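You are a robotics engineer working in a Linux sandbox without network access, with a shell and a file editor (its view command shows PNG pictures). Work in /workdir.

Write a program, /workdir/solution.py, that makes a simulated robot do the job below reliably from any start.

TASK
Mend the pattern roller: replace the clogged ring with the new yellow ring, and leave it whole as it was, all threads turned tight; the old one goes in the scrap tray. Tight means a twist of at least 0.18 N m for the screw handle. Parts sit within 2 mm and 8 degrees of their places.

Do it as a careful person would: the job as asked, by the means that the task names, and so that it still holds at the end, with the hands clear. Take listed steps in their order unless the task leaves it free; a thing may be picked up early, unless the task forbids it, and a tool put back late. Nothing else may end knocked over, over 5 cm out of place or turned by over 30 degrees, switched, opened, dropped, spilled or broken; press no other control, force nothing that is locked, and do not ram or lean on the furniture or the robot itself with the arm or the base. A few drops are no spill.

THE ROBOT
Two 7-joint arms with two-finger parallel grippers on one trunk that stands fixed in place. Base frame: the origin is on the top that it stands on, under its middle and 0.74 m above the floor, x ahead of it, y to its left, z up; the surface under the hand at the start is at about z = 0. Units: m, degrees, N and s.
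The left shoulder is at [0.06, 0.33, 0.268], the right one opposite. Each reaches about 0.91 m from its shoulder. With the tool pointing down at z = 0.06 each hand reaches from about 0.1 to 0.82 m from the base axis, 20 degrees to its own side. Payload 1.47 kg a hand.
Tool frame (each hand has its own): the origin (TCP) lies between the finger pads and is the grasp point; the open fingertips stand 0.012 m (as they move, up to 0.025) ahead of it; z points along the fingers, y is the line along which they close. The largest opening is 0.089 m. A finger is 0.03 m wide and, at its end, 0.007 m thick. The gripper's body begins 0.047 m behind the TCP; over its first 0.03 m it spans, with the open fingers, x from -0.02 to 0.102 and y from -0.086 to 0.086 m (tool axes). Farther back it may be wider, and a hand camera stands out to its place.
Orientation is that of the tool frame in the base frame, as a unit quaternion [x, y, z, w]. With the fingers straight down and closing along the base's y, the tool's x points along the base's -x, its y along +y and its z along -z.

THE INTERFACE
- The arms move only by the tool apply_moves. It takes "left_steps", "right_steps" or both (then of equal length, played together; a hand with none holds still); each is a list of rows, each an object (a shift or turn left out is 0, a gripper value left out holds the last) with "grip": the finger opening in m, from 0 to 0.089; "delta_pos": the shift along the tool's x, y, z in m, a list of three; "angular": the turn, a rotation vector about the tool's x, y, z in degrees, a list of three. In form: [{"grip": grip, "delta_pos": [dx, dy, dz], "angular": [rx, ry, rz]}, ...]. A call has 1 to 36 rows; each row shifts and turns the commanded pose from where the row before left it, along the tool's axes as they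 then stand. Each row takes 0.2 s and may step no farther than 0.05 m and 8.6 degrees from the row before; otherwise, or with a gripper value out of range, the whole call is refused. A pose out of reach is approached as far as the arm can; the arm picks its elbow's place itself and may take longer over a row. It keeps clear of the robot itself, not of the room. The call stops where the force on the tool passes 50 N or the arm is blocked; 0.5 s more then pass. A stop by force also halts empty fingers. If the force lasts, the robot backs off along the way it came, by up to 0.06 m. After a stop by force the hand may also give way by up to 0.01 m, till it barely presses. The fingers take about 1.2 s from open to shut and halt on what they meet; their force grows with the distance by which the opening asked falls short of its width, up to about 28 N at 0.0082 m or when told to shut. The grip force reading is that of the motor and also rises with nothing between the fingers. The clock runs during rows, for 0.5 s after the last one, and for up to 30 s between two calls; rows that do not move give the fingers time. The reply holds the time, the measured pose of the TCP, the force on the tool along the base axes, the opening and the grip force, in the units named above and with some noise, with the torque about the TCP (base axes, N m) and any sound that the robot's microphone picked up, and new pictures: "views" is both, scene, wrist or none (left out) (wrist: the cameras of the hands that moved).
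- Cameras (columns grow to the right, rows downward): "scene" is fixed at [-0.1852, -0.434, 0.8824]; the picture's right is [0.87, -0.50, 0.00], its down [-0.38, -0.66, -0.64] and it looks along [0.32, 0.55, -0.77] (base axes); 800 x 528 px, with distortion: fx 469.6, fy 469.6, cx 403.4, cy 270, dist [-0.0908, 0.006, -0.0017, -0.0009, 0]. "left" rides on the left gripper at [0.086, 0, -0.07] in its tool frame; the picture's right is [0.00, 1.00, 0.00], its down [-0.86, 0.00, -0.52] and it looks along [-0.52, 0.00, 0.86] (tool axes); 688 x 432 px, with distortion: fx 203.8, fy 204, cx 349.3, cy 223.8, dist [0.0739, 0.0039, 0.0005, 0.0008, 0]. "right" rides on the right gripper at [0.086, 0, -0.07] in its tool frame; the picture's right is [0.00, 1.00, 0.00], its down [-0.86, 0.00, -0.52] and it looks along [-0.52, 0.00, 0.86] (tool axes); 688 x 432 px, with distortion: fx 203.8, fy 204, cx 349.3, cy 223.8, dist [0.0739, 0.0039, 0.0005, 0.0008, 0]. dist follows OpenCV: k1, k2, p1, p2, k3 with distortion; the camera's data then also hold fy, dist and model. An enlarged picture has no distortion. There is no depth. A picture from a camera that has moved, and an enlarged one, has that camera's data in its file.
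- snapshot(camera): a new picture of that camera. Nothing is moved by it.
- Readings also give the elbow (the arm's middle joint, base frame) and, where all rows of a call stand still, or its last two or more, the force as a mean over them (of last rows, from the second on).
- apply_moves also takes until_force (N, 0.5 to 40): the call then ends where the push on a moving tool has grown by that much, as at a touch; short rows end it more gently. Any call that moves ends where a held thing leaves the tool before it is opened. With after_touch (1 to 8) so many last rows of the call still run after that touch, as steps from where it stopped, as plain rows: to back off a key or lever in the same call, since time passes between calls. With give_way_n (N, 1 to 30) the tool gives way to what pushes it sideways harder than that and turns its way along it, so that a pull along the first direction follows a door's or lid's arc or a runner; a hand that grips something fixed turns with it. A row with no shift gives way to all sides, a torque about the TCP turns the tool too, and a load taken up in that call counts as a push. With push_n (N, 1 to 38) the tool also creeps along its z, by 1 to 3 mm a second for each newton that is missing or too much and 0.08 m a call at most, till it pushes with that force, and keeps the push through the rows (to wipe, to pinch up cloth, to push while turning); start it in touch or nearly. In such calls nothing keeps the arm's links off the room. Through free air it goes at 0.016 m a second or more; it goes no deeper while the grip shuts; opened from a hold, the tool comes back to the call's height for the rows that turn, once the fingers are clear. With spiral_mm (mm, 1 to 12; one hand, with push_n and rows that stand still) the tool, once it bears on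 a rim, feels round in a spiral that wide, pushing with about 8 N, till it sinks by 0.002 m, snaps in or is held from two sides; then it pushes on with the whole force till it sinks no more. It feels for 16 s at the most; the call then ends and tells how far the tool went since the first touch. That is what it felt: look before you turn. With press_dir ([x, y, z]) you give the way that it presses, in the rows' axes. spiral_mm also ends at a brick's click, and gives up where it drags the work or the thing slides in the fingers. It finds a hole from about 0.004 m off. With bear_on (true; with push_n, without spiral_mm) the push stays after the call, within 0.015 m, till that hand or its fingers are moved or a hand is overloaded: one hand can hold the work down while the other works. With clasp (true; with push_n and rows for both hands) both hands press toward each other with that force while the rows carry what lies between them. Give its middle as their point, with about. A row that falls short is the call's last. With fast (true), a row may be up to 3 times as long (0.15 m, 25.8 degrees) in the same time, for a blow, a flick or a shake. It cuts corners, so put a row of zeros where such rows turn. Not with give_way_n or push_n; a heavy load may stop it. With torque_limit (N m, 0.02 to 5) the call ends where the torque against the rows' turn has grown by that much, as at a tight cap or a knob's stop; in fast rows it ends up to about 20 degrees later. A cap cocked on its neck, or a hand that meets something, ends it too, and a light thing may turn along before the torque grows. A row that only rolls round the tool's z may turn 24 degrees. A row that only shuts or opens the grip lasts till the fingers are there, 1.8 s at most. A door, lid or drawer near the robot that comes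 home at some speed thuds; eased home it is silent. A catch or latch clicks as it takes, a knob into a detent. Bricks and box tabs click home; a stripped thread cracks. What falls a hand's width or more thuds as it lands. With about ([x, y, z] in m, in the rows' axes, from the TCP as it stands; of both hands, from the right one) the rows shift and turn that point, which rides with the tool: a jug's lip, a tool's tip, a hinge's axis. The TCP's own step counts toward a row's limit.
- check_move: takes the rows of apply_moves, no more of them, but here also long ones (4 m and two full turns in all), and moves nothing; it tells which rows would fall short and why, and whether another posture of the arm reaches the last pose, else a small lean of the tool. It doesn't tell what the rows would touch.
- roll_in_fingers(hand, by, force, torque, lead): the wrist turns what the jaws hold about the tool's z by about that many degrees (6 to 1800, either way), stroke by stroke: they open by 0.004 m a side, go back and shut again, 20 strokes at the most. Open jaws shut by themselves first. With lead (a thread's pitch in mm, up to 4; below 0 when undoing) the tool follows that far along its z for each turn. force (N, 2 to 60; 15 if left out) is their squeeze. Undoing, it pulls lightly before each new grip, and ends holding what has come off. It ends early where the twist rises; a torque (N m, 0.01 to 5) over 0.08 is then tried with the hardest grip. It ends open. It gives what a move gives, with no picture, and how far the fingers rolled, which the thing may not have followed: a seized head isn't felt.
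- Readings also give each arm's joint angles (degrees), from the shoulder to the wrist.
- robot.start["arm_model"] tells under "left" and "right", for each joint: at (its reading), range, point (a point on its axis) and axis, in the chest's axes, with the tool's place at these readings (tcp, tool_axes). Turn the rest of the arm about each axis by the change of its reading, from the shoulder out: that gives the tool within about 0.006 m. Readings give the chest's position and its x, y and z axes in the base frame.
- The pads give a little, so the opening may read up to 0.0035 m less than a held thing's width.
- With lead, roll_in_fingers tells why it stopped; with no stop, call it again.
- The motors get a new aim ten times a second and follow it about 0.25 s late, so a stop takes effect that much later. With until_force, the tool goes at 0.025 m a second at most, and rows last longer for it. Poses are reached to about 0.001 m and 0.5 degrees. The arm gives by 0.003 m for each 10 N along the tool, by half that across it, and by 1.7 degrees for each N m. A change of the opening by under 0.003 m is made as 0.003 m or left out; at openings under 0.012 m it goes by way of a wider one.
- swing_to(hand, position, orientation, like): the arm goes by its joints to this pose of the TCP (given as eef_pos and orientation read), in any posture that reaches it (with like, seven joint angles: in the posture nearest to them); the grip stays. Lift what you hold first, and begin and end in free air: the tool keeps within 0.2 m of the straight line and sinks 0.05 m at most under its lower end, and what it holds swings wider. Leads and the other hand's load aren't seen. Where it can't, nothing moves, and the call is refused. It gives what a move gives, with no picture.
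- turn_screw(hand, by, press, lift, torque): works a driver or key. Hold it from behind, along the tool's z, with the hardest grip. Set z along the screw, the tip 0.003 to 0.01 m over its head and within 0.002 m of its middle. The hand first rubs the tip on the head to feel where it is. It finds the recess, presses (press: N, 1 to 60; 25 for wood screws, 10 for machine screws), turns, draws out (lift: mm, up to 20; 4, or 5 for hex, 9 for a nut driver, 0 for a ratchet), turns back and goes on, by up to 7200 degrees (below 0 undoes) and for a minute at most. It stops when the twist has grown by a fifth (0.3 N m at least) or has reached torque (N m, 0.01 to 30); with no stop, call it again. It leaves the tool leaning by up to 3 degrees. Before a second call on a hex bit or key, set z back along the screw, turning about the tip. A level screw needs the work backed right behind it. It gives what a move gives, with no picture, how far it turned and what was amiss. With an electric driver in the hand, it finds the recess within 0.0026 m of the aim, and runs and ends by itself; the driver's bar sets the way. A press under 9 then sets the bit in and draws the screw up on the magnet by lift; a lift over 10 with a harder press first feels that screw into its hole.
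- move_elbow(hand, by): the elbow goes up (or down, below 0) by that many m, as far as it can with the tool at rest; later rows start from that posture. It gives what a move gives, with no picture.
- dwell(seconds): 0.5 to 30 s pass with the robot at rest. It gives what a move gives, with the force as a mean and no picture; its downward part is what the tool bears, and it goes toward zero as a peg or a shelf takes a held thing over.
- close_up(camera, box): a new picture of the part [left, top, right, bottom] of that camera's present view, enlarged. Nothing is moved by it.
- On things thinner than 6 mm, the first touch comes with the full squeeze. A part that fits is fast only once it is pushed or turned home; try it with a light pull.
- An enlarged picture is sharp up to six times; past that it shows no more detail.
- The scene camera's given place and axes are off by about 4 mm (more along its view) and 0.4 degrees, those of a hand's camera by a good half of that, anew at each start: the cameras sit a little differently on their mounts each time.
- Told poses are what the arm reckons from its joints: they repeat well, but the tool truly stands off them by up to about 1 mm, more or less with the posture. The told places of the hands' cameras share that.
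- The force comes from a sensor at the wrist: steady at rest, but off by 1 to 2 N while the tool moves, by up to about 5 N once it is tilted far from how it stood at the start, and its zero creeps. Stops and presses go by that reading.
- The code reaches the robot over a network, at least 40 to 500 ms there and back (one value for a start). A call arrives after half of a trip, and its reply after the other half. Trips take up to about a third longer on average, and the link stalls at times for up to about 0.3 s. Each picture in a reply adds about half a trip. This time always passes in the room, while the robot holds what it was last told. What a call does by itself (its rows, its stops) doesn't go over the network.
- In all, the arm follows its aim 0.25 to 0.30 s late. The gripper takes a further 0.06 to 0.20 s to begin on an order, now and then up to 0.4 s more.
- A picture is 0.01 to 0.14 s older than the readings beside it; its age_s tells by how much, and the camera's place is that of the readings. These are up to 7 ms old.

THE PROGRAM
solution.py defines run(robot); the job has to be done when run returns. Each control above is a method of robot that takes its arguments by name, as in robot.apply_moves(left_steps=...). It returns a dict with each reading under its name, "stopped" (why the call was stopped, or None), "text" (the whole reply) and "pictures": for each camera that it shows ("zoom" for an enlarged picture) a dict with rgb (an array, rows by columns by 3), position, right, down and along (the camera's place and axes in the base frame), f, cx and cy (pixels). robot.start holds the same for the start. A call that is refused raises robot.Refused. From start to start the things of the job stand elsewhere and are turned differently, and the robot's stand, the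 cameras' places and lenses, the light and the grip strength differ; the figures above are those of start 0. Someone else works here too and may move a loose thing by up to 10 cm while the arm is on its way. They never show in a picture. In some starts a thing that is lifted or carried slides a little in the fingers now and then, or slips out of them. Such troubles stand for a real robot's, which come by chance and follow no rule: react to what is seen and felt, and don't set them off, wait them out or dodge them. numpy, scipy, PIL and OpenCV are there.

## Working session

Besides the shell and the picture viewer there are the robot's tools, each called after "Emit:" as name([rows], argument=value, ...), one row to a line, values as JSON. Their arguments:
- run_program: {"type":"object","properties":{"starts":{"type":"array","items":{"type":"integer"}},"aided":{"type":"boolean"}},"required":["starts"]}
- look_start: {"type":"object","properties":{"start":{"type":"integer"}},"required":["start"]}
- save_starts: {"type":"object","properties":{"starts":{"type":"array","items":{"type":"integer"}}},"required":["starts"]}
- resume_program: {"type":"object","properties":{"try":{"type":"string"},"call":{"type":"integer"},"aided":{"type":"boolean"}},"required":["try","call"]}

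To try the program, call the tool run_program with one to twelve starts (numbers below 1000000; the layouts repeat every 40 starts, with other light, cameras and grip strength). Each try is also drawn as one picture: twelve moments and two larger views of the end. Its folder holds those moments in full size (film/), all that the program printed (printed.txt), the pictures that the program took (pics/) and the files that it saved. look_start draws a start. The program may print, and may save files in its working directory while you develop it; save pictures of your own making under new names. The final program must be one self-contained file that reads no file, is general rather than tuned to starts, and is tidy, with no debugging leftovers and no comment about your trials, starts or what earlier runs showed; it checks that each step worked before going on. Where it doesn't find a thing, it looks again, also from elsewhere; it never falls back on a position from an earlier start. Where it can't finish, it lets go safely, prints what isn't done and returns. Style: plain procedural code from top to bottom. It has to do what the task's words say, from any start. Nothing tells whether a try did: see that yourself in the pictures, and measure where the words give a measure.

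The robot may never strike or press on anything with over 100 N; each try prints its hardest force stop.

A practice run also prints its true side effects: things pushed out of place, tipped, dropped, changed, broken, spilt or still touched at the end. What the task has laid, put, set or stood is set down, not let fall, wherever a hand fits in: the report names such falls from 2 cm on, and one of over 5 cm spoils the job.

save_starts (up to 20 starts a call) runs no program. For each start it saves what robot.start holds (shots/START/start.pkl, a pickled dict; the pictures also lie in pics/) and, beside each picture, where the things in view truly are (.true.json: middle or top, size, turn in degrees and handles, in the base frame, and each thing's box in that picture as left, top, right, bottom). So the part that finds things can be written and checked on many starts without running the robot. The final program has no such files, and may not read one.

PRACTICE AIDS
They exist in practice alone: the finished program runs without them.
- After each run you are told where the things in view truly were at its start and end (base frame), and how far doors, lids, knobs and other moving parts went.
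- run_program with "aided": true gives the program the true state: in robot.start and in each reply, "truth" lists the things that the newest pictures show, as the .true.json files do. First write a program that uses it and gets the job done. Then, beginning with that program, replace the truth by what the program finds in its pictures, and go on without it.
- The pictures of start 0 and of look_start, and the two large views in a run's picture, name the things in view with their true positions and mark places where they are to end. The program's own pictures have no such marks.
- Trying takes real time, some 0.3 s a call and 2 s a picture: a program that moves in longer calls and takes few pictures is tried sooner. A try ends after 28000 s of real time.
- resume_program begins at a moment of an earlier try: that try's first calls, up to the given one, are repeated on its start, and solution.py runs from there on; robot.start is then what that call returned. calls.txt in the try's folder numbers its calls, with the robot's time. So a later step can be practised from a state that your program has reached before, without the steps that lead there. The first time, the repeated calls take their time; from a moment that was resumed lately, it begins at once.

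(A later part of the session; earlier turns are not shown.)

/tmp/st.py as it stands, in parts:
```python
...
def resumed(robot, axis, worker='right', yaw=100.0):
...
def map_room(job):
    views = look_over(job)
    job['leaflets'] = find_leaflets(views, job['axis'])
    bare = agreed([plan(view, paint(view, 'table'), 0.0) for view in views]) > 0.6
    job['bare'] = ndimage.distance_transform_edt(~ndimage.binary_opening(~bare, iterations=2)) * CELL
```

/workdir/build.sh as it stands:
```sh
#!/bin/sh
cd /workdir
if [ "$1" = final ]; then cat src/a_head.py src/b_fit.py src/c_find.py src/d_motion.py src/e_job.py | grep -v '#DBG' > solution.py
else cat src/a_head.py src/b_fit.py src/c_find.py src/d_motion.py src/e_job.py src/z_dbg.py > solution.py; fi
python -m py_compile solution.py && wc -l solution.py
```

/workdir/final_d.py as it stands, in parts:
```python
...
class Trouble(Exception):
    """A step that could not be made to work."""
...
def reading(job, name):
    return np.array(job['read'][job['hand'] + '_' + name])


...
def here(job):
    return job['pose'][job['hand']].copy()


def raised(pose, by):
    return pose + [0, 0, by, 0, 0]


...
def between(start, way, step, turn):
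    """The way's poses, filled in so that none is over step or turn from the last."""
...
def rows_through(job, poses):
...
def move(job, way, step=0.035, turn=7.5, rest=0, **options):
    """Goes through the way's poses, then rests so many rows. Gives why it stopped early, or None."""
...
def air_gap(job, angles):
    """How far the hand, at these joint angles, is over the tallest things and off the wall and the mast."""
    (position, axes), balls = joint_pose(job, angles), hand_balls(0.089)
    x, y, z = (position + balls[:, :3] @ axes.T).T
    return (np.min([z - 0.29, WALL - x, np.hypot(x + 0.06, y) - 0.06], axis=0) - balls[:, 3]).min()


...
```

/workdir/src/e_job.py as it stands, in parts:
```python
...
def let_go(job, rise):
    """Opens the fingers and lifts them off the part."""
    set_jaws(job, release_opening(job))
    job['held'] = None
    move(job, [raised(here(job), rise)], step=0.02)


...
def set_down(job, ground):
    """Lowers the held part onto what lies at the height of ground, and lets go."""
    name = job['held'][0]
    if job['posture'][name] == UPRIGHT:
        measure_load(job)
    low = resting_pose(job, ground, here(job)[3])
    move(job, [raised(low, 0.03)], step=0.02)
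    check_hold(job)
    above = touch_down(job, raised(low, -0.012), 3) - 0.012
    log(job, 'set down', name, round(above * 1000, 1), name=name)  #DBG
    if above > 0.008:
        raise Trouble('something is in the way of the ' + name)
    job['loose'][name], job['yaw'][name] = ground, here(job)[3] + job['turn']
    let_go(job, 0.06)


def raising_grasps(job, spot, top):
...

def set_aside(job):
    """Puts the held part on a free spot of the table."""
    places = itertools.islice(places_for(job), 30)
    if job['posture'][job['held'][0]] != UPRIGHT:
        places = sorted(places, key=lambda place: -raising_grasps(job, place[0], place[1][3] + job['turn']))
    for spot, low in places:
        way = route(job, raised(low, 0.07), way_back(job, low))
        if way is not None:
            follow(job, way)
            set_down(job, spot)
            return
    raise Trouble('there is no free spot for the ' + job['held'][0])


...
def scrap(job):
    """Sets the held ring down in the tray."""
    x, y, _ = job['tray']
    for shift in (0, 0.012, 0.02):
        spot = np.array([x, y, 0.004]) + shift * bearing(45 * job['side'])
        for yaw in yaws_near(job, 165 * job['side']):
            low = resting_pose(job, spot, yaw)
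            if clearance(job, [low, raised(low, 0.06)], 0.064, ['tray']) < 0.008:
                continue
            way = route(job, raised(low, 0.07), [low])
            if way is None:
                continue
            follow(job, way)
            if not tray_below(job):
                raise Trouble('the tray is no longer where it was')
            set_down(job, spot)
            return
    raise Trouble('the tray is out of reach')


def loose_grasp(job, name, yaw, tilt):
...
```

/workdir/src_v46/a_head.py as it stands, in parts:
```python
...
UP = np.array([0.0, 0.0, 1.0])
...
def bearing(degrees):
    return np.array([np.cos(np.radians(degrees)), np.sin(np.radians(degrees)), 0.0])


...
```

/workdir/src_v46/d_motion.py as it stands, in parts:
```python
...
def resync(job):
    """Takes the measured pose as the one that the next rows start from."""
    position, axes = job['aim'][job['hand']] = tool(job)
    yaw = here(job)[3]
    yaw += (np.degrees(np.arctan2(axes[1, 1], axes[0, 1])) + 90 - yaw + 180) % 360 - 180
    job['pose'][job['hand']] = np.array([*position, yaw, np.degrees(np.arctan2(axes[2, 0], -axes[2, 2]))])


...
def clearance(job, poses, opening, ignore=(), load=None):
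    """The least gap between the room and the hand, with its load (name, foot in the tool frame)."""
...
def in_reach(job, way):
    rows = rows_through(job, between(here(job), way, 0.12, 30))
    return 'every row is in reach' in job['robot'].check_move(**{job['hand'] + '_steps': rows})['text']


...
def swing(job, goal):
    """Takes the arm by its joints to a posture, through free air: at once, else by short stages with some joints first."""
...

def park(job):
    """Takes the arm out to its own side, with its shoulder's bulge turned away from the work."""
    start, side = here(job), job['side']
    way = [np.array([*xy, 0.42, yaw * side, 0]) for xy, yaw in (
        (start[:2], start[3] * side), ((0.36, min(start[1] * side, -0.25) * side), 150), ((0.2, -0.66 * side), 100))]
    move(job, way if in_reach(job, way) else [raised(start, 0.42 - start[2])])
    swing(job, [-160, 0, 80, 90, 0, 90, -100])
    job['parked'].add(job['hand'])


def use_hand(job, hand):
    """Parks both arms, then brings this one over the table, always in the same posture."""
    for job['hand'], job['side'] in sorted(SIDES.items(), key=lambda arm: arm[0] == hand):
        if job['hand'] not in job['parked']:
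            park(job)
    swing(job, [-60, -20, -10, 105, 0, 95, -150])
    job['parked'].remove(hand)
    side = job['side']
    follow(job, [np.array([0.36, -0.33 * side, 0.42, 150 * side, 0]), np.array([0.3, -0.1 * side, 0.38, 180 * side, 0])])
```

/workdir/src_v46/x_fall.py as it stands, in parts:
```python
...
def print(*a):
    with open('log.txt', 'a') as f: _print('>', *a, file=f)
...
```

View /workdir/runs/052_start110/film.png

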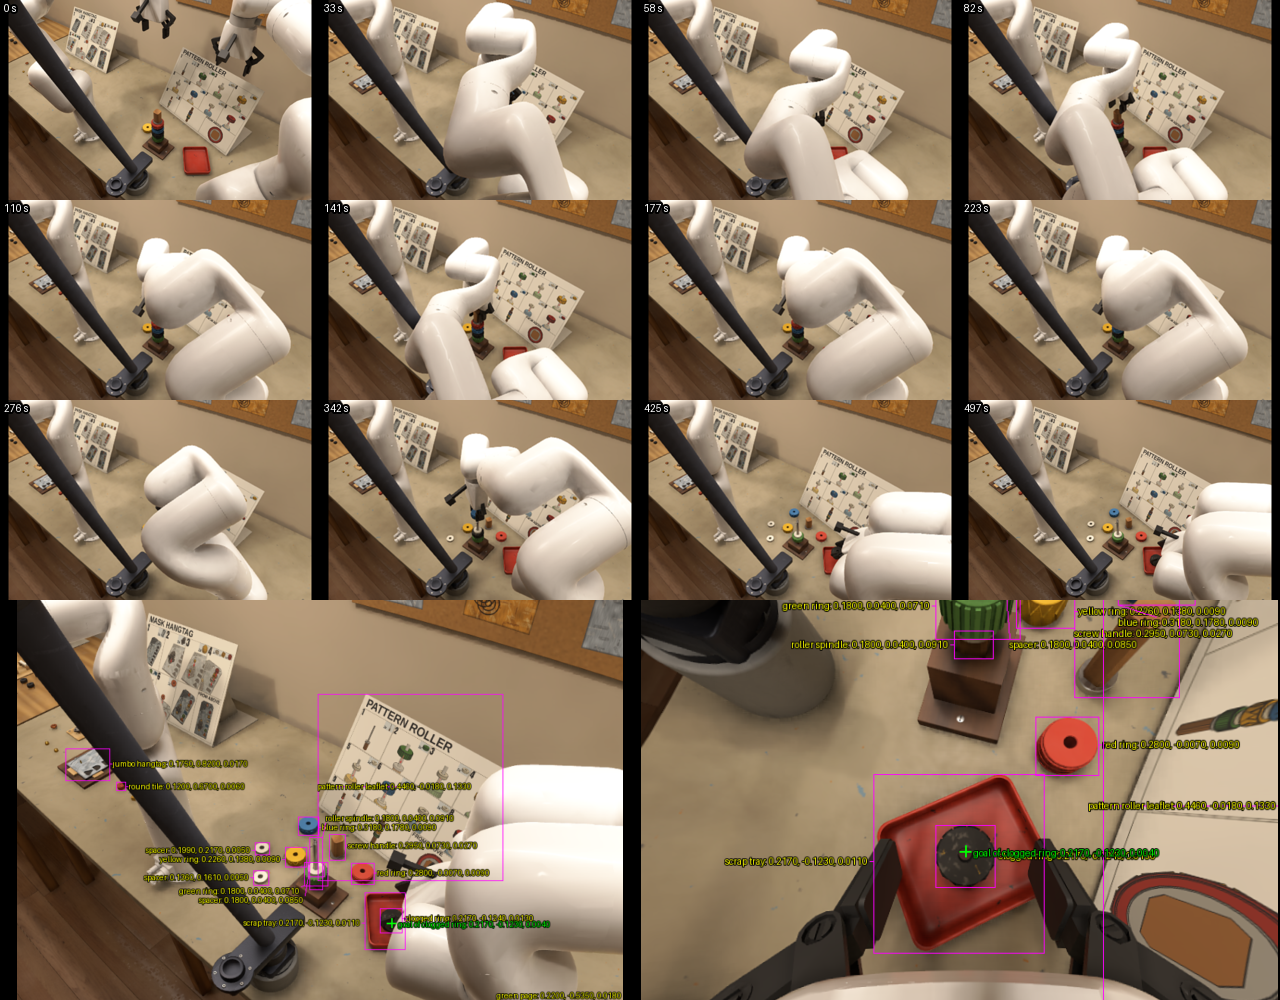

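```bash
cd /workdir && cp solution.py /tmp/solution_final_d.py && ls shots | tr '\n' ' '; ls runs | tail -30 | tr '\n' ' '; cat t_sw.py | head -40; cat /tmp/arm.py | cut -c1-300 | head
```

```text
0 1 10 11 12 13 14 15 16 17 18 19 2 20 21 22 23 24 25 26 27 28 29 3 30 31 32 33 34 35 36 37 38 39 4 5 56 6 7 8 83 9 046_start85 046_start86 046_start87 048_start83 049_start83 050_start83 051_start83 051_start88 051_start89 051_start90 051_start91 051_start92 051_start93 051_start94 051_start95 051_start97 051_start98 051_start99 052_start100 052_start101 052_start102 052_start103 052_start104 052_start105 052_start106 052_start107 052_start108 052_start109 052_start110 052_start111 import sys, numpy as np, time
src=''.join(l for f in ('a_head','b_fit','c_find','d_motion','e_job') for l in open(f'src/{f}.py') if '#DBG' not in l)
exec(src); exec(open('/tmp/arm.py').read())
np.set_printoptions(precision=3, suppress=True, linewidth=200)
class R: start={'arm_model':ARM}
PARK=np.array([-160, 0, 80, 90, 0, 90, -100.]); HOME=np.array([-60, -20, -10, 105, 0, 95, -150.])
def plan(job,start,goal):
    orders = sorted(itertools.product((False, True), repeat=7), key=sum)
    ok=[]
    for early in orders:
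        via=np.where(early,goal,start); st=joint_stages(start,via)+joint_stages(via,goal)
        if min(air_gap(job,s) for s in [start]+st) >= min(0,air_gap(job,start)-0.005): ok.append(''.join(str(int(e)) for e in early))
    return ok
for hand in ('right','left'):
    job=dict(robot=R,hand=hand,read={'chest position':np.array([0,0,0.268])})
    for a in (PARK,HOME,[-141.3, 0.1, 61.4, 89.9, -0.2, 90.1, -99.8]): print(hand,joint_pose(job,a)[0],air_gap(job,a))
    st=joint_stages(np.array([-141.3, 0.1, 61.4, 89.9, -0.2, 90.1, -99.8]),HOME)
    print([round(air_gap(job,s),3) for s in st]); print([joint_pose(job,s)[0] for s in st])
job['hand']='right'
t=time.time()
for a in ([-40.2, 56.8, 119.0, 158.3, 110.2, -31.0, -153.4],[ -45.,22.5,105.8,97.6,103.8,-44.3,-146.8]):
    a=np.array(a); print(joint_pose(job,a)[0],air_gap(job,a),plan(job,a,PARK)[:8],time.time()-t)

ARM = {'left': {'at': [-37.19, -25.86, 9.02, 122.55, 3.93, 83.23, 150.46], 'range': [[-175.0, 175.0], [-116.0, 118.0], [-175.0, 175.0], [-3.0, 181.0], [-175.0, 175.0], [-95.0, 178.0], [-175.0, 175.0]], 'point': [[0.06, 0.33, 0.0], [0.06, 0.33, 0.0], [-0.0418, 0.2528, 0.2637], [0.0003, 0.2744, 0.2863
```

Emit:
save_starts(starts=[110])

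```text
shots/110: start.pkl, pics/000_scene.true.json, pics/000_right.true.json, pics/000_left.true.json
```

```bash
cd /workdir && cat > /tmp/t.py <<'EOF'
def real_run(robot):
    job = resumed(robot, (0.18, 0.04), yaw=165)
    print('pose', here(job), 'joints', reading(job, 'joint angles'), 'elbow', reading(job, 'elbow'))
    print('air_gap', air_gap(job, reading(job, 'joint angles')))
    for dz in (0.02, 0.05, 0.1, 0.2, 0.3):
        rows = rows_through(job, between(here(job), [raised(here(job), dz)], 0.02, 30))
        print(dz, robot.check_move(right_steps=rows)['text'][:600])
    print(move(job, [raised(here(job), 0.05)], step=0.01, until_force=12), job['read']['text'][:900])
EOF
./mkres.sh 110 /tmp/t.py
```

```text
1530 solution.py
```

Emit:
resume_program(try="052_start110", call=240)

```text
start 110: the program ran to its end; ended at 441 s after 6 calls; force stops 0; side effects: none; picture: runs/054_start110/film.png
truly, at the start (base frame, m): green ring middle [0.18, 0.04, 0.071], turned -90.0 degrees; yellow ring middle [0.226, 0.138, 0.009], turned -154.0 degrees; blue ring middle [0.18, 0.04, 0.125], turned -90.0 degrees; red ring middle [0.18, 0.04, 0.152], turned -90.0 degrees; screw handle middle [0.18, 0.04, 0.188], turned -90.0 degrees; clogged ring middle [0.18, 0.04, 0.098], turned -90.0 degrees; scrap top [0.217, -0.123, 0.004], turned 39.0 degrees; pattern roller leaflet middle [0.446, -0.018, 0.133], turned -100.0 degrees; scrap tray middle [0.217, -0.123, 0.011], turned 39.0 degrees; roller spindle middle [0.18, 0.04, 0.091], turned -90.0 degrees
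truly, at the end (base frame, m): green ring middle [0.18, 0.04, 0.071], turned -89.0 degrees; spacer middle [0.18, 0.04, 0.085], turned -89.0 degrees; yellow ring middle [0.226, 0.138, 0.009], turned -154.0 degrees; spacer middle [0.199, 0.217, 0.005], turned -119.0 degrees; blue ring middle [0.318, 0.178, 0.009], turned -89.0 degrees; spacer middle [0.136, 0.161, 0.005], turned -89.0 degrees; red ring middle [0.28, -0.007, 0.009], turned -119.0 degrees; screw handle middle [0.295, 0.073, 0.027], turned 60.0 degrees; clogged ring middle [0.217, -0.124, 0.013], turned -94.0 degrees; scrap top [0.217, -0.123, 0.004], turned 39.0 degrees; scrap tray middle [0.217, -0.123, 0.011], turned 39.0 degrees; roller spindle middle [0.18, 0.04, 0.091], turned -90.0 degrees; pattern roller leaflet middle [0.446, -0.018, 0.133], turned -100.0 degrees; jumbo hangtag middle [0.175, 0.82, 0.017], turned -90.0 degrees; round tile middle [0.12, 0.67, 0.006], turned -90.0 degrees; green page middle [0.22, -0.535, 0.018], turned -90.0 degrees
pose [  0.218  -0.13    0.069 105.035  39.943] joints [  14.8  -25.9   14.   176.    72.7   47.6 -137.7] elbow [-0.023 -0.339  0.554]
air_gap -0.2381311026387368
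0.02 right hand would fall short: row 1, 2 (row 1: the arm would meet the robot's body; short by 0.01 m and 0.0 degrees; another posture of the arm reaches the last pose)
0.05 right hand would fall short: row 1, 2, 3 (row 1: the arm would meet the robot's body; short by 0.017 m and 0.0 degrees; another posture of the arm reaches the last pose)
0.1 right hand would fall short: row 1, 2, 3, 4, 5 (row 1: the arm would meet the robot's body; short by 0.02 m and 0.0 degrees; another posture of the arm reaches the last pose)
0.2 right hand would fall short: row 1, 2, 3, 4, 5, 6, 7, 8, 9, 10 (row 1: the arm would meet the robot's body; short by 0.02 m and 0.0 degrees; another posture of the arm reaches the last pose)
0.3 right hand would fall short: row 1, 2, 3, 4, 5, 6, 7, 8, 9, 10, 11, 12, 13, 14, 15 (row 1: the arm would meet the robot's body; short by 0.02 m and 0.0 degrees; another posture of the arm reaches the last pose)
None clock: 441.1
left_eef_pos: [0.1418, 0.7942, 0.3922]
left_orientation: [0.985, -0.174, 0.001, 0.001]
left_force: [-0.2, -0.3, 0.2]
left_ft_torque: [0.05, -0.02, 0.01]
left_width: 0.0888
left_grip_force: 0.0
left_joint angles: [-150.8, 0.4, 71.1, 89.8, -0.3, 90.2, -99.8]
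left_elbow: [0.068, 0.383, 0.5609]
right_eef_pos: [0.218, -0.1301, 0.069]
right_orientation: [0.572, 0.746, 0.208, -0.271]
right_force: [-0.6, 1.1, -0.8]
right_ft_torque: [-0.04, -0.01, -0.08]
right_width: 0.0636
right_grip_force: 0.1
right_joint angles: [14.8, -25.9, 14.0, 176.0, 72.7, 47.6, -137.7]
right_elbow: [-0.0229, -0.339, 0.5541]
right hand out of reach, approached as far as the arm can: row 1 (row 1: the arm would meet the robot's body; short by 0.01 m and 0.0 degrees)
right joints allow a turn about the tool's z of: [30.0, 0.0]
chest position: [0.0001, 0.0002, 0.2681]
chest axes: [[1.0, 0.0, 0.0], [0.0, 1.0, 0.0
```

```bash
cd /workdir && cp -r src src_v52 && python3 - <<'EOF'
p='src/d_motion.py'
s=open(p).read()
old=s[s.index("def park(job):"):s.index("def use_hand(job, hand):")]
new='''def unfold(job):
    """Frees an arm that is folded too far to go straight up: the hand turns toward upright and away from the shoulder."""
    start, opening = here(job), float(reading(job, 'width'))
    outward = bearing(np.degrees(np.arctan2(start[1] + 0.33 * job['side'], start[0] - 0.06)))
    least = min(clearance(job, [start], opening), 0.008) - 0.002
    for turn, shift, share in itertools.product((0, 30, -30), (0, 0.04, 0.08), (0, 0.5, 1)):
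        free = np.array([*(start[:3] + shift * outward + 0.04 * UP), start[3] + turn, share * start[4]])
        way = [free, raised(free, 0.42 - free[2])]
        if clearance(job, between(start, way, 0.01, 5), opening) > least and in_reach(job, way):
            dbg(job, 'unfold', turn, shift, share, start)  #DBG
            move(job, [free], step=0.01, turn=4, until_force=8)
            return


def park(job):
    """Takes the arm out to its own side, with its shoulder's bulge turned away from the work."""
    resync(job)
    if not in_reach(job, [raised(here(job), 0.42 - here(job)[2])]):
        unfold(job)
    start, side = here(job), job['side']
    way = [np.array([*xy, 0.42, yaw * side, 0]) for xy, yaw in (
        (start[:2], start[3] * side), ((0.36, min(start[1] * side, -0.25) * side), 150), ((0.2, -0.66 * side), 100))]
    move(job, way if in_reach(job, way) else [raised(start, 0.42 - start[2])])
    swing(job, [-160, 0, 80, 90, 0, 90, -100])
    job['parked'].add(job['hand'])


'''
s=s.replace(old,new)
open(p,'w').write(s)
EOF
cat > /tmp/t.py <<'EOF'
def real_run(robot):
    job = resumed(robot, (0.18, 0.04), yaw=105)
    job['tray'] = (0.217, -0.123, 39.0)
    job['leaflets'] = [(0.38, -0.007, -10.0, 0.19)]
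    job['loose'] = {'yellow ring': np.array([0.226, 0.138, 0]), 'lower spacer': np.array([0.199, 0.217, 0]), 'blue ring': np.array([0.318, 0.178, 0]),
                    'upper spacer': np.array([0.136, 0.161, 0]), 'red ring': np.array([0.28, -0.007, 0]), 'handle': np.array([0.295, 0.073, 0]), 'clogged ring': np.array([0.217, -0.124, 0.004])}
    print('pose', here(job), 'joints', reading(job, 'joint angles'), 'clear', clearance(job, [here(job)], 0.064))
    use_hand(job, 'right')
    print('pose', here(job), 'joints', reading(job, 'joint angles'))
    map_room(job)
    print(job['leaflets'], job['tray'], job['loose'])
EOF
./mkres.sh 110 /tmp/t.py; grep -n "def find_leaflets" -A32 src/c_find.py; sed -n 1,80p src/a_head.py
```

```text
1547 solution.py
131:def find_leaflets(views, axis):
132-    """The leaning leaflets, each as the x, y and yaw of its foot's middle and half of its width."""
133-    points = point_cloud(views)
134-    on_roller = np.linalg.norm((points - axis)[:, :2], axis=1) < 0.06
135-    points = points[(points[:, 2] > 0.025) & (points[:, 2] < 0.28) & ~on_roller]
136-    leaflets = []
137-    while len(points):
138-        trials = []
139-        for yaw in range(-45, 46):
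140-            depth, side = points @ bearing(yaw) - points[:, 2] * np.tan(LEAFLET_LEAN), points @ bearing(yaw + 90)
141-            together = (abs(depth - depth[:, None]) < 0.007) & (abs(side - side[:, None]) < 0.23)
142-            on = together[together.sum(1).argmax()]
143-            trials.append((on.sum() - depth[on].std(), yaw, depth, side, on))
144-        _, yaw, depth, side, on = max(trials, key=lambda trial: trial[0])
145-        if on.sum() < 15:
146-            break
147-        low, high = np.percentile(side[on], [1, 99])
148-        foot = np.median(depth[on]) * bearing(yaw) + (low + high) / 2 * bearing(yaw + 90)
149-        if np.ptp(points[on, 2]) > 0.07 and high - low > 0.08:
150-            leaflets.append((*foot[:2], yaw, (high - low) / 2 + np.clip(0.41 - (high - low), 0.02, 0.06)))
151-        points = points[~on & ((abs(depth - np.median(depth[on])) > 0.03) | (abs(side - (low + high) / 2) > 0.24))]
152-    return leaflets
"""Mend the pattern roller: strip the spindle down to the clogged ring, scrap that ring,
thread on the yellow one, rebuild the stack and screw the handle tight.

A pose is [x, y, z, yaw, tilt]: yaw is the bearing of the camera's side of the hand, and
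tilt raises that side from the fingers-down attitude. A part's place is the middle of its foot;
a loose part's is the point of the table under it, and a fallen handle's yaw is the bearing of its top.
"""
import itertools

import cv2
import numpy as np
from scipy import ndimage
from scipy.spatial.transform import Rotation

UP = np.array([0.0, 0.0, 1.0])
SIDES = {'left': -1, 'right': 1}

# The parts: form, colour, outer radius, height, width in the jaws, height of the foot on the spindle.
PARTS = {
    'handle': dict(form='handle', colour='wood', radius=0.018, height=0.054, width=0.024, seat=0.161),
    'red ring': dict(form='ring', colour='red', radius=0.024, height=0.018, width=0.048, seat=0.143),
    'upper spacer': dict(form='spacer', colour='white', radius=0.016, height=0.009, width=0.032, seat=0.134),
    'blue ring': dict(form='ring', colour='blue', radius=0.024, height=0.018, width=0.048, seat=0.116),
    'lower spacer': dict(form='spacer', colour='white', radius=0.016, height=0.009, width=0.032, seat=0.107),
    'clogged ring': dict(form='ring', colour='grey', radius=0.024, height=0.018, width=0.048, seat=0.089),
    'yellow ring': dict(form='ring', colour='yellow', radius=0.024, height=0.018, width=0.048, seat=0.089),
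}
# How a loose part rests: its roll about its own axis and that axis's lean. A fallen handle lies on a flat or on a chamfer.
UPRIGHT = (0, 0)
FALLEN = [(0, 97), (45, 95)]
SPINDLE_TOP = 0.174
PITCH = 0.00125
THREAD_LENGTH = 0.007   # how far above its seat the loose handle rests
TIGHT = 0.31            # N m: the 0.18 asked for, with a margin for the sensor
PALM = 0.047            # from the TCP back to the gripper's body
CLEAR = 0.3             # the share of a form's edges that a picture must show
DEEP_TILT = 40          # keeps the palm off the spindle's tip at the lowest ring
LOWEST_ELBOW = 0.27
WALL = 0.48             # how far ahead the hand may go
ROOMY = 0.002           # the gap that a grasp leaves between the generous outlines of the hand and the room
NARROW = -0.012         # how far these may overlap where nothing else is left; the hand then feels its way
TILTS = (0, DEEP_TILT, -20, 20, 60)
LEAFLET_LEAN = np.radians(30)

# The part of the table that is searched, as a grid of points.
CELL = 0.002
GRID = np.stack(np.meshgrid(np.arange(-0.08, 0.46, CELL), np.arange(-0.48, 0.48, CELL), 0.0, indexing='ij'), -1)[:, :, 0]


class Trouble(Exception):
    """A step that could not be made to work."""


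def turned(axis, degrees):
    return Rotation.from_rotvec(np.asarray(axis, float) * np.radians(degrees)).as_matrix()


def bearing(degrees):
    return np.array([np.cos(np.radians(degrees)), np.sin(np.radians(degrees)), 0.0])


def attitude(yaw, tilt):
    """The tool's axes as columns."""
    c, s = np.cos(np.radians(tilt)), np.sin(np.radians(tilt))
    x, z = c * bearing(yaw) + s * UP, s * bearing(yaw) - c * UP
    return np.column_stack([x, np.cross(z, x), z])
```

Emit:
resume_program(try="052_start110", call=240)

```text
start 110: the program ran to its end; ended at 477 s after 28 calls; force stops 0; side effects: none; picture: runs/055_start110/film.png
truly, at the start (base frame, m): green ring middle [0.18, 0.04, 0.071], turned -90.0 degrees; yellow ring middle [0.226, 0.138, 0.009], turned -154.0 degrees; blue ring middle [0.18, 0.04, 0.125], turned -90.0 degrees; red ring middle [0.18, 0.04, 0.152], turned -90.0 degrees; screw handle middle [0.18, 0.04, 0.188], turned -90.0 degrees; clogged ring middle [0.18, 0.04, 0.098], turned -90.0 degrees; scrap top [0.217, -0.123, 0.004], turned 39.0 degrees; pattern roller leaflet middle [0.446, -0.018, 0.133], turned -100.0 degrees; scrap tray middle [0.217, -0.123, 0.011], turned 39.0 degrees; roller spindle middle [0.18, 0.04, 0.091], turned -90.0 degrees
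truly, at the end (base frame, m): green ring middle [0.18, 0.04, 0.071], turned -89.0 degrees; spacer middle [0.18, 0.04, 0.085], turned -89.0 degrees; yellow ring middle [0.226, 0.138, 0.009], turned -154.0 degrees; spacer middle [0.199, 0.217, 0.005], turned -119.0 degrees; blue ring middle [0.318, 0.178, 0.009], turned -89.0 degrees; spacer middle [0.136, 0.161, 0.005], turned -89.0 degrees; red ring middle [0.28, -0.007, 0.009], turned -119.0 degrees; screw handle middle [0.295, 0.073, 0.027], turned 60.0 degrees; clogged ring middle [0.217, -0.124, 0.013], turned -94.0 degrees; scrap top [0.217, -0.123, 0.004], turned 39.0 degrees; roller spindle middle [0.18, 0.04, 0.091], turned -90.0 degrees; jumbo hangtag middle [0.175, 0.82, 0.017], turned -90.0 degrees; pattern roller leaflet middle [0.446, -0.018, 0.133], turned -100.0 degrees; round tile middle [0.12, 0.67, 0.006], turned -90.0 degrees; scrap tray middle [0.217, -0.123, 0.011], turned 39.0 degrees; oblong tile middle [0.2, 0.67, 0.006], turned -55.0 degrees
pose [  0.218  -0.13    0.069 105.035  39.943] joints [  14.8  -25.9   14.   176.    72.7   47.6 -137.7] clear 0.02266018341136433
unfold 0 0.04 0 [  0.218  -0.13    0.069 105.035  39.943]
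pose [  0.3   -0.1    0.38 180.     0.  ] joints [ -14.8  -39.3   37.8  116.4   22.9   95.8 -161.3]
[(np.float64(0.34559494129227786), np.float64(-0.0026285991602047823), -11, np.float64(0.2209735234122238))] (np.float64(0.21400000000000025), np.float64(-0.12199999999999966), 40) {'handle': array([0.294, 0.072, 0.   ]), 'red ring': array([ 0.276, -0.008,  0.   ]), 'upper spacer': array([0.136, 0.162, 0.   ]), 'blue ring': array([0.314, 0.176, 0.   ]), 'lower spacer': array([0.198, 0.216, 0.   ]), 'clogged ring': array([ 0.216, -0.124,  0.004]), 'yellow ring': array([0.224, 0.136, 0.   ])}
```

```bash
cd /workdir && cat runs/051_start*/log.txt | grep DOWN | awk '{print $5}' | sort -n | awk '{b=int($1/5)*5; c[b]++} END {for (k in c) print k, c[k]}' | sort -n | tr '\n' ';'; echo; grep -H DOWN runs/051_start*/log.txt | awk '$5>=160' | cut -c1-170 | head -40; grep -c SHORT runs/051_start*/log.txt | tr '\n' ' '
```

```text
100 14;105 16;110 37;115 45;120 48;125 34;130 9;135 9;140 13;145 18;150 16;155 22;160 14;165 6;170 6;175 4;180 3;
runs/051_start83/log.txt:312s #165 DOWN 0.56 163 0.56 11.5 True [  0.2    -0.064   0.015 180.      0.   ]
runs/051_start83/log.txt:348s #186 DOWN 0.55 175 0.56 11.7 True [  0.184  -0.128   0.015 120.      0.   ]
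runs/051_start83/log.txt:423s #230 DOWN 0.5 181 0.5 77.6 False [  0.084  -0.143   0.024 150.     40.   ]
runs/051_start83/log.txt:430s #237 DOWN 0.5 181 0.5 77.6 False [  0.084  -0.143   0.024 150.     40.   ]
runs/051_start83/log.txt:470s #270 DOWN 0.38 181 0.41 11.5 True [  0.084  -0.145   0.024 150.     40.   ]
runs/051_start83/log.txt:488s #282 DOWN 0.41 171 0.35 0.7 False [  0.15   -0.036   0.03  105.     40.   ]
runs/051_start83/log.txt:570s #334 DOWN 0.49 171 0.52 0.3 False [  0.183  -0.131   0.026 119.743   0.   ]
runs/051_start88/log.txt:263s #149 DOWN 0.55 161 0.56 11.5 True [  0.152  -0.04    0.014 120.      0.   ]
runs/051_start88/log.txt:402s #241 DOWN 0.24 166 0.24 12.0 True [  0.083  -0.156   0.024 180.     40.   ]
runs/051_start89/log.txt:340s #191 DOWN 0.55 161 0.56 11.6 True [  0.161  -0.048   0.014 120.      0.   ]
runs/051_start89/log.txt:412s #236 DOWN 0.29 160 0.29 14.6 True [  0.087  -0.156   0.025 195.     40.   ]
runs/051_start90/log.txt:422s #210 DOWN 0.56 162 0.56 11.3 True [  0.232  -0.08    0.015 150.      0.   ]
runs/051_start90/log.txt:466s #233 DOWN 0.55 176 0.56 12.0 True [  0.136  -0.128   0.023 135.     40.   ]
runs/051_start90/log.txt:482s #243 DOWN 0.56 167 0.56 0.4 False [  0.186  -0.022   0.03  105.     40.   ]
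runs/051_start90/log.txt:530s #270 DOWN 0.56 162 0.56 0.5 False [  0.23   -0.082   0.026 149.731   0.   ]
runs/051_start91/log.txt:411s #233 DOWN 0.23 163 0.23 13.0 True [  0.136  -0.16    0.023 165.     40.   ]
runs/051_start92/log.txt:376s #208 DOWN 0.55 161 0.56 11.1 True [  0.144  -0.041   0.016 120.      0.   ]
runs/051_start92/log.txt:415s #236 DOWN 0.31 167 0.31 13.5 True [  0.084  -0.157   0.022 180.     40.   ]
runs/051_start92/log.txt:434s #248 DOWN 0.27 166 0.26 0.4 False [  0.239  -0.068   0.03  105.     40.   ]
runs/051_start92/log.txt:480s #281 DOWN 0.49 162 0.5 0.9 False [ 0.198 -0.013  0.03  90.    20.   ]
runs/051_start93/log.txt:402s #232 DOWN 0.57 166 0.56 14.1 True [  0.201  -0.126   0.022 135.     40.   ]
runs/051_start94/log.txt:564s #297 DOWN 0.56 172 0.57 0.8 False [  0.138  -0.029   0.03  105.186  40.   ]
runs/051_start95/log.txt:393s #235 DOWN 0.31 167 0.31 13.2 True [  0.251  -0.098   0.023 105.     40.   ]
runs/051_start97/log.txt:329s #191 DOWN 0.55 163 0.56 12.1 True [  0.208  -0.079   0.014 150.      0.   ]
runs/051_start97/log.txt:408s #235 DOWN 0.55 177 0.56 13.0 True [  0.083  -0.159   0.023 165.     40.   ]
runs/051_start97/log.txt:509s #300 DOWN 0.53 161 0.55 0.9 False [  0.208  -0.078   0.026 149.982   0.   ]
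runs/051_start98/log.txt:380s #218 DOWN 0.56 162 0.56 12.3 True [  0.28   -0.12    0.015 150.      0.   ]
runs/051_start98/log.txt:478s #286 DOWN 0.57 161 0.56 0.7 False [  0.282  -0.121   0.026 150.093   0.   ]
runs/051_start99/log.txt:291s #162 DOWN 0.55 173 0.56 12.4 False [  0.128  -0.212   0.034 163.5    40.   ]
runs/051_start99/log.txt:301s #169 DOWN 0.55 173 0.56 12.7 False [  0.128  -0.212   0.034 163.5    40.   ]
runs/051_start99/log.txt:367s #212 DOWN 0.55 173 0.56 0.3 False [  0.13   -0.211   0.034 163.05   40.   ]
runs/051_start99/log.txt:624s #362 DOWN 0.57 163 0.56 13.1 True [  0.159  -0.162   0.023 165.     40.   ]
runs/051_start99/log.txt:1076s #619 DOWN 0.49 178 0.54 0.8 False [  0.149  -0.24    0.03   73.05  -20.   ]
runs/051_start83/log.txt:2 runs/051_start88/log.txt:0 runs/051_start89/log.txt:0 runs/051_start90/log.txt:0 runs/051_start91/log.txt:0 runs/051_start92/log.txt:0 runs/051_start93/log.txt:0 runs/051_start94/log.txt:0 runs/051_start95/log.txt:0 runs/051_start97/log.txt:0 runs/051_start98/log.txt:0 runs/051_start99/log.txt:2 
```

```bash
cd /workdir && grep -h "Looking again" runs/0[2-5]*/printed.txt | sed 's/ (.*//' | sort | uniq -c | sort -rn | head -40; grep -l "tray is no longer" runs/*/printed.txt
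```

```text
     18 Looking again: neither hand can get at the handle
     14 Looking again: the clogged ring is no longer where it was
      9 Looking again: the arm finds no free way to swing
      8 Looking again: the handle slipped out of the fingers
      8 Looking again: neither hand can get at the lower spacer
      7 Looking again: row 1 steps farther than a row can; nothing moved
      6 Looking again: the handle is no longer where it was
      5 Looking again: the hand cannot get to the spindle
      5 Looking again: the fingers did not close on the lower spacer
      5 Looking again: the arm did not get through
      5 Looking again: neither hand can get at the blue ring
      4 Looking again: the fingers did not close on the yellow ring
      4 Looking again: the fingers did not close on the blue ring
      4 Looking again: the clogged ring slipped out of the fingers
      2 Looking again: the yellow ring slipped out of the fingers
      2 Looking again: the yellow ring is no longer where it was
      2 Looking again: the handle has to be laid where it can be taken better
      2 Looking again: the fingers did not close on the upper spacer
      2 Looking again: the blue ring slipped out of the fingers
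      2 Looking again: the blue ring is no longer where it was
      1 Looking again: the roller, the yellow ring and the tray were not all found
      1 Looking again: the red ring is no longer where it was
      1 Looking again: the lower spacer slipped out of the fingers
      1 Looking again: the lower spacer sits askew in the fingers
      1 Looking again: the fingers did not get round the red ring
      1 Looking again: the fingers did not get round the handle
      1 Looking again: the fingers did not close on the red ring
      1 Looking again: the fingers did not close on the handle
      1 Looking again: something is in the way of the clogged ring
runs/013_start1/printed.txt
runs/013_start39/printed.txt
runs/013_start5/printed.txt
```

```bash
cd /workdir && python3 - <<'EOF'
p='src/d_motion.py'
s=open(p).read()
s=s.replace('''away from the shoulder."""
    start, opening = here(job), float(reading(job, 'width'))
''','''away from the shoulder."""
    if reading(job, 'joint angles')[3] < 150:
        return
    resync(job)
    start, opening = here(job), float(reading(job, 'width'))
    if in_reach(job, [raised(start, 0.42 - start[2])]):
        return
''')
s=s.replace('''    resync(job)
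    if not in_reach(job, [raised(here(job), 0.42 - here(job)[2])]):
        unfold(job)
''','''    unfold(job)
''')
open(p,'w').write(s)
p='src/e_job.py'
s=open(p).read()
s=s.replace('''here(job)[3] + job['turn']
    let_go(job, 0.06)
''','''here(job)[3] + job['turn']
    let_go(job, 0.06)
    unfold(job)
''')
s=s.replace('''            return
    raise Trouble('the tray is out of reach')
''','''            return
    set_aside(job)
    raise Trouble('the tray is out of reach with this grasp')
''')
open(p,'w').write(s)
EOF
diff -r src_v52 src; ./build.sh
```

```text
diff -r src_v52/d_motion.py src/d_motion.py
301a302,320
> def unfold(job):
>     """Frees an arm that is folded too far to go straight up: the hand turns toward upright and away from the shoulder."""
>     if reading(job, 'joint angles')[3] < 150:
>         return
>     resync(job)
>     start, opening = here(job), float(reading(job, 'width'))
>     if in_reach(job, [raised(start, 0.42 - start[2])]):
>         return
>     outward = bearing(np.degrees(np.arctan2(start[1] + 0.33 * job['side'], start[0] - 0.06)))
>     least = min(clearance(job, [start], opening), 0.008) - 0.002
>     for turn, shift, share in itertools.product((0, 30, -30), (0, 0.04, 0.08), (0, 0.5, 1)):
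>         free = np.array([*(start[:3] + shift * outward + 0.04 * UP), start[3] + turn, share * start[4]])
>         way = [free, raised(free, 0.42 - free[2])]
>         if clearance(job, between(start, way, 0.01, 5), opening) > least and in_reach(job, way):
>             dbg(job, 'unfold', turn, shift, share, start)  #DBG
>             move(job, [free], step=0.01, turn=4, until_force=8)
>             return
> 
> 
303a323
>     unfold(job)
diff -r src_v52/e_job.py src/e_job.py
408a409
>     unfold(job)
460c461,462
<     raise Trouble('the tray is out of reach')
---
>     set_aside(job)
>     raise Trouble('the tray is out of reach with this grasp')
1552 solution.py
```

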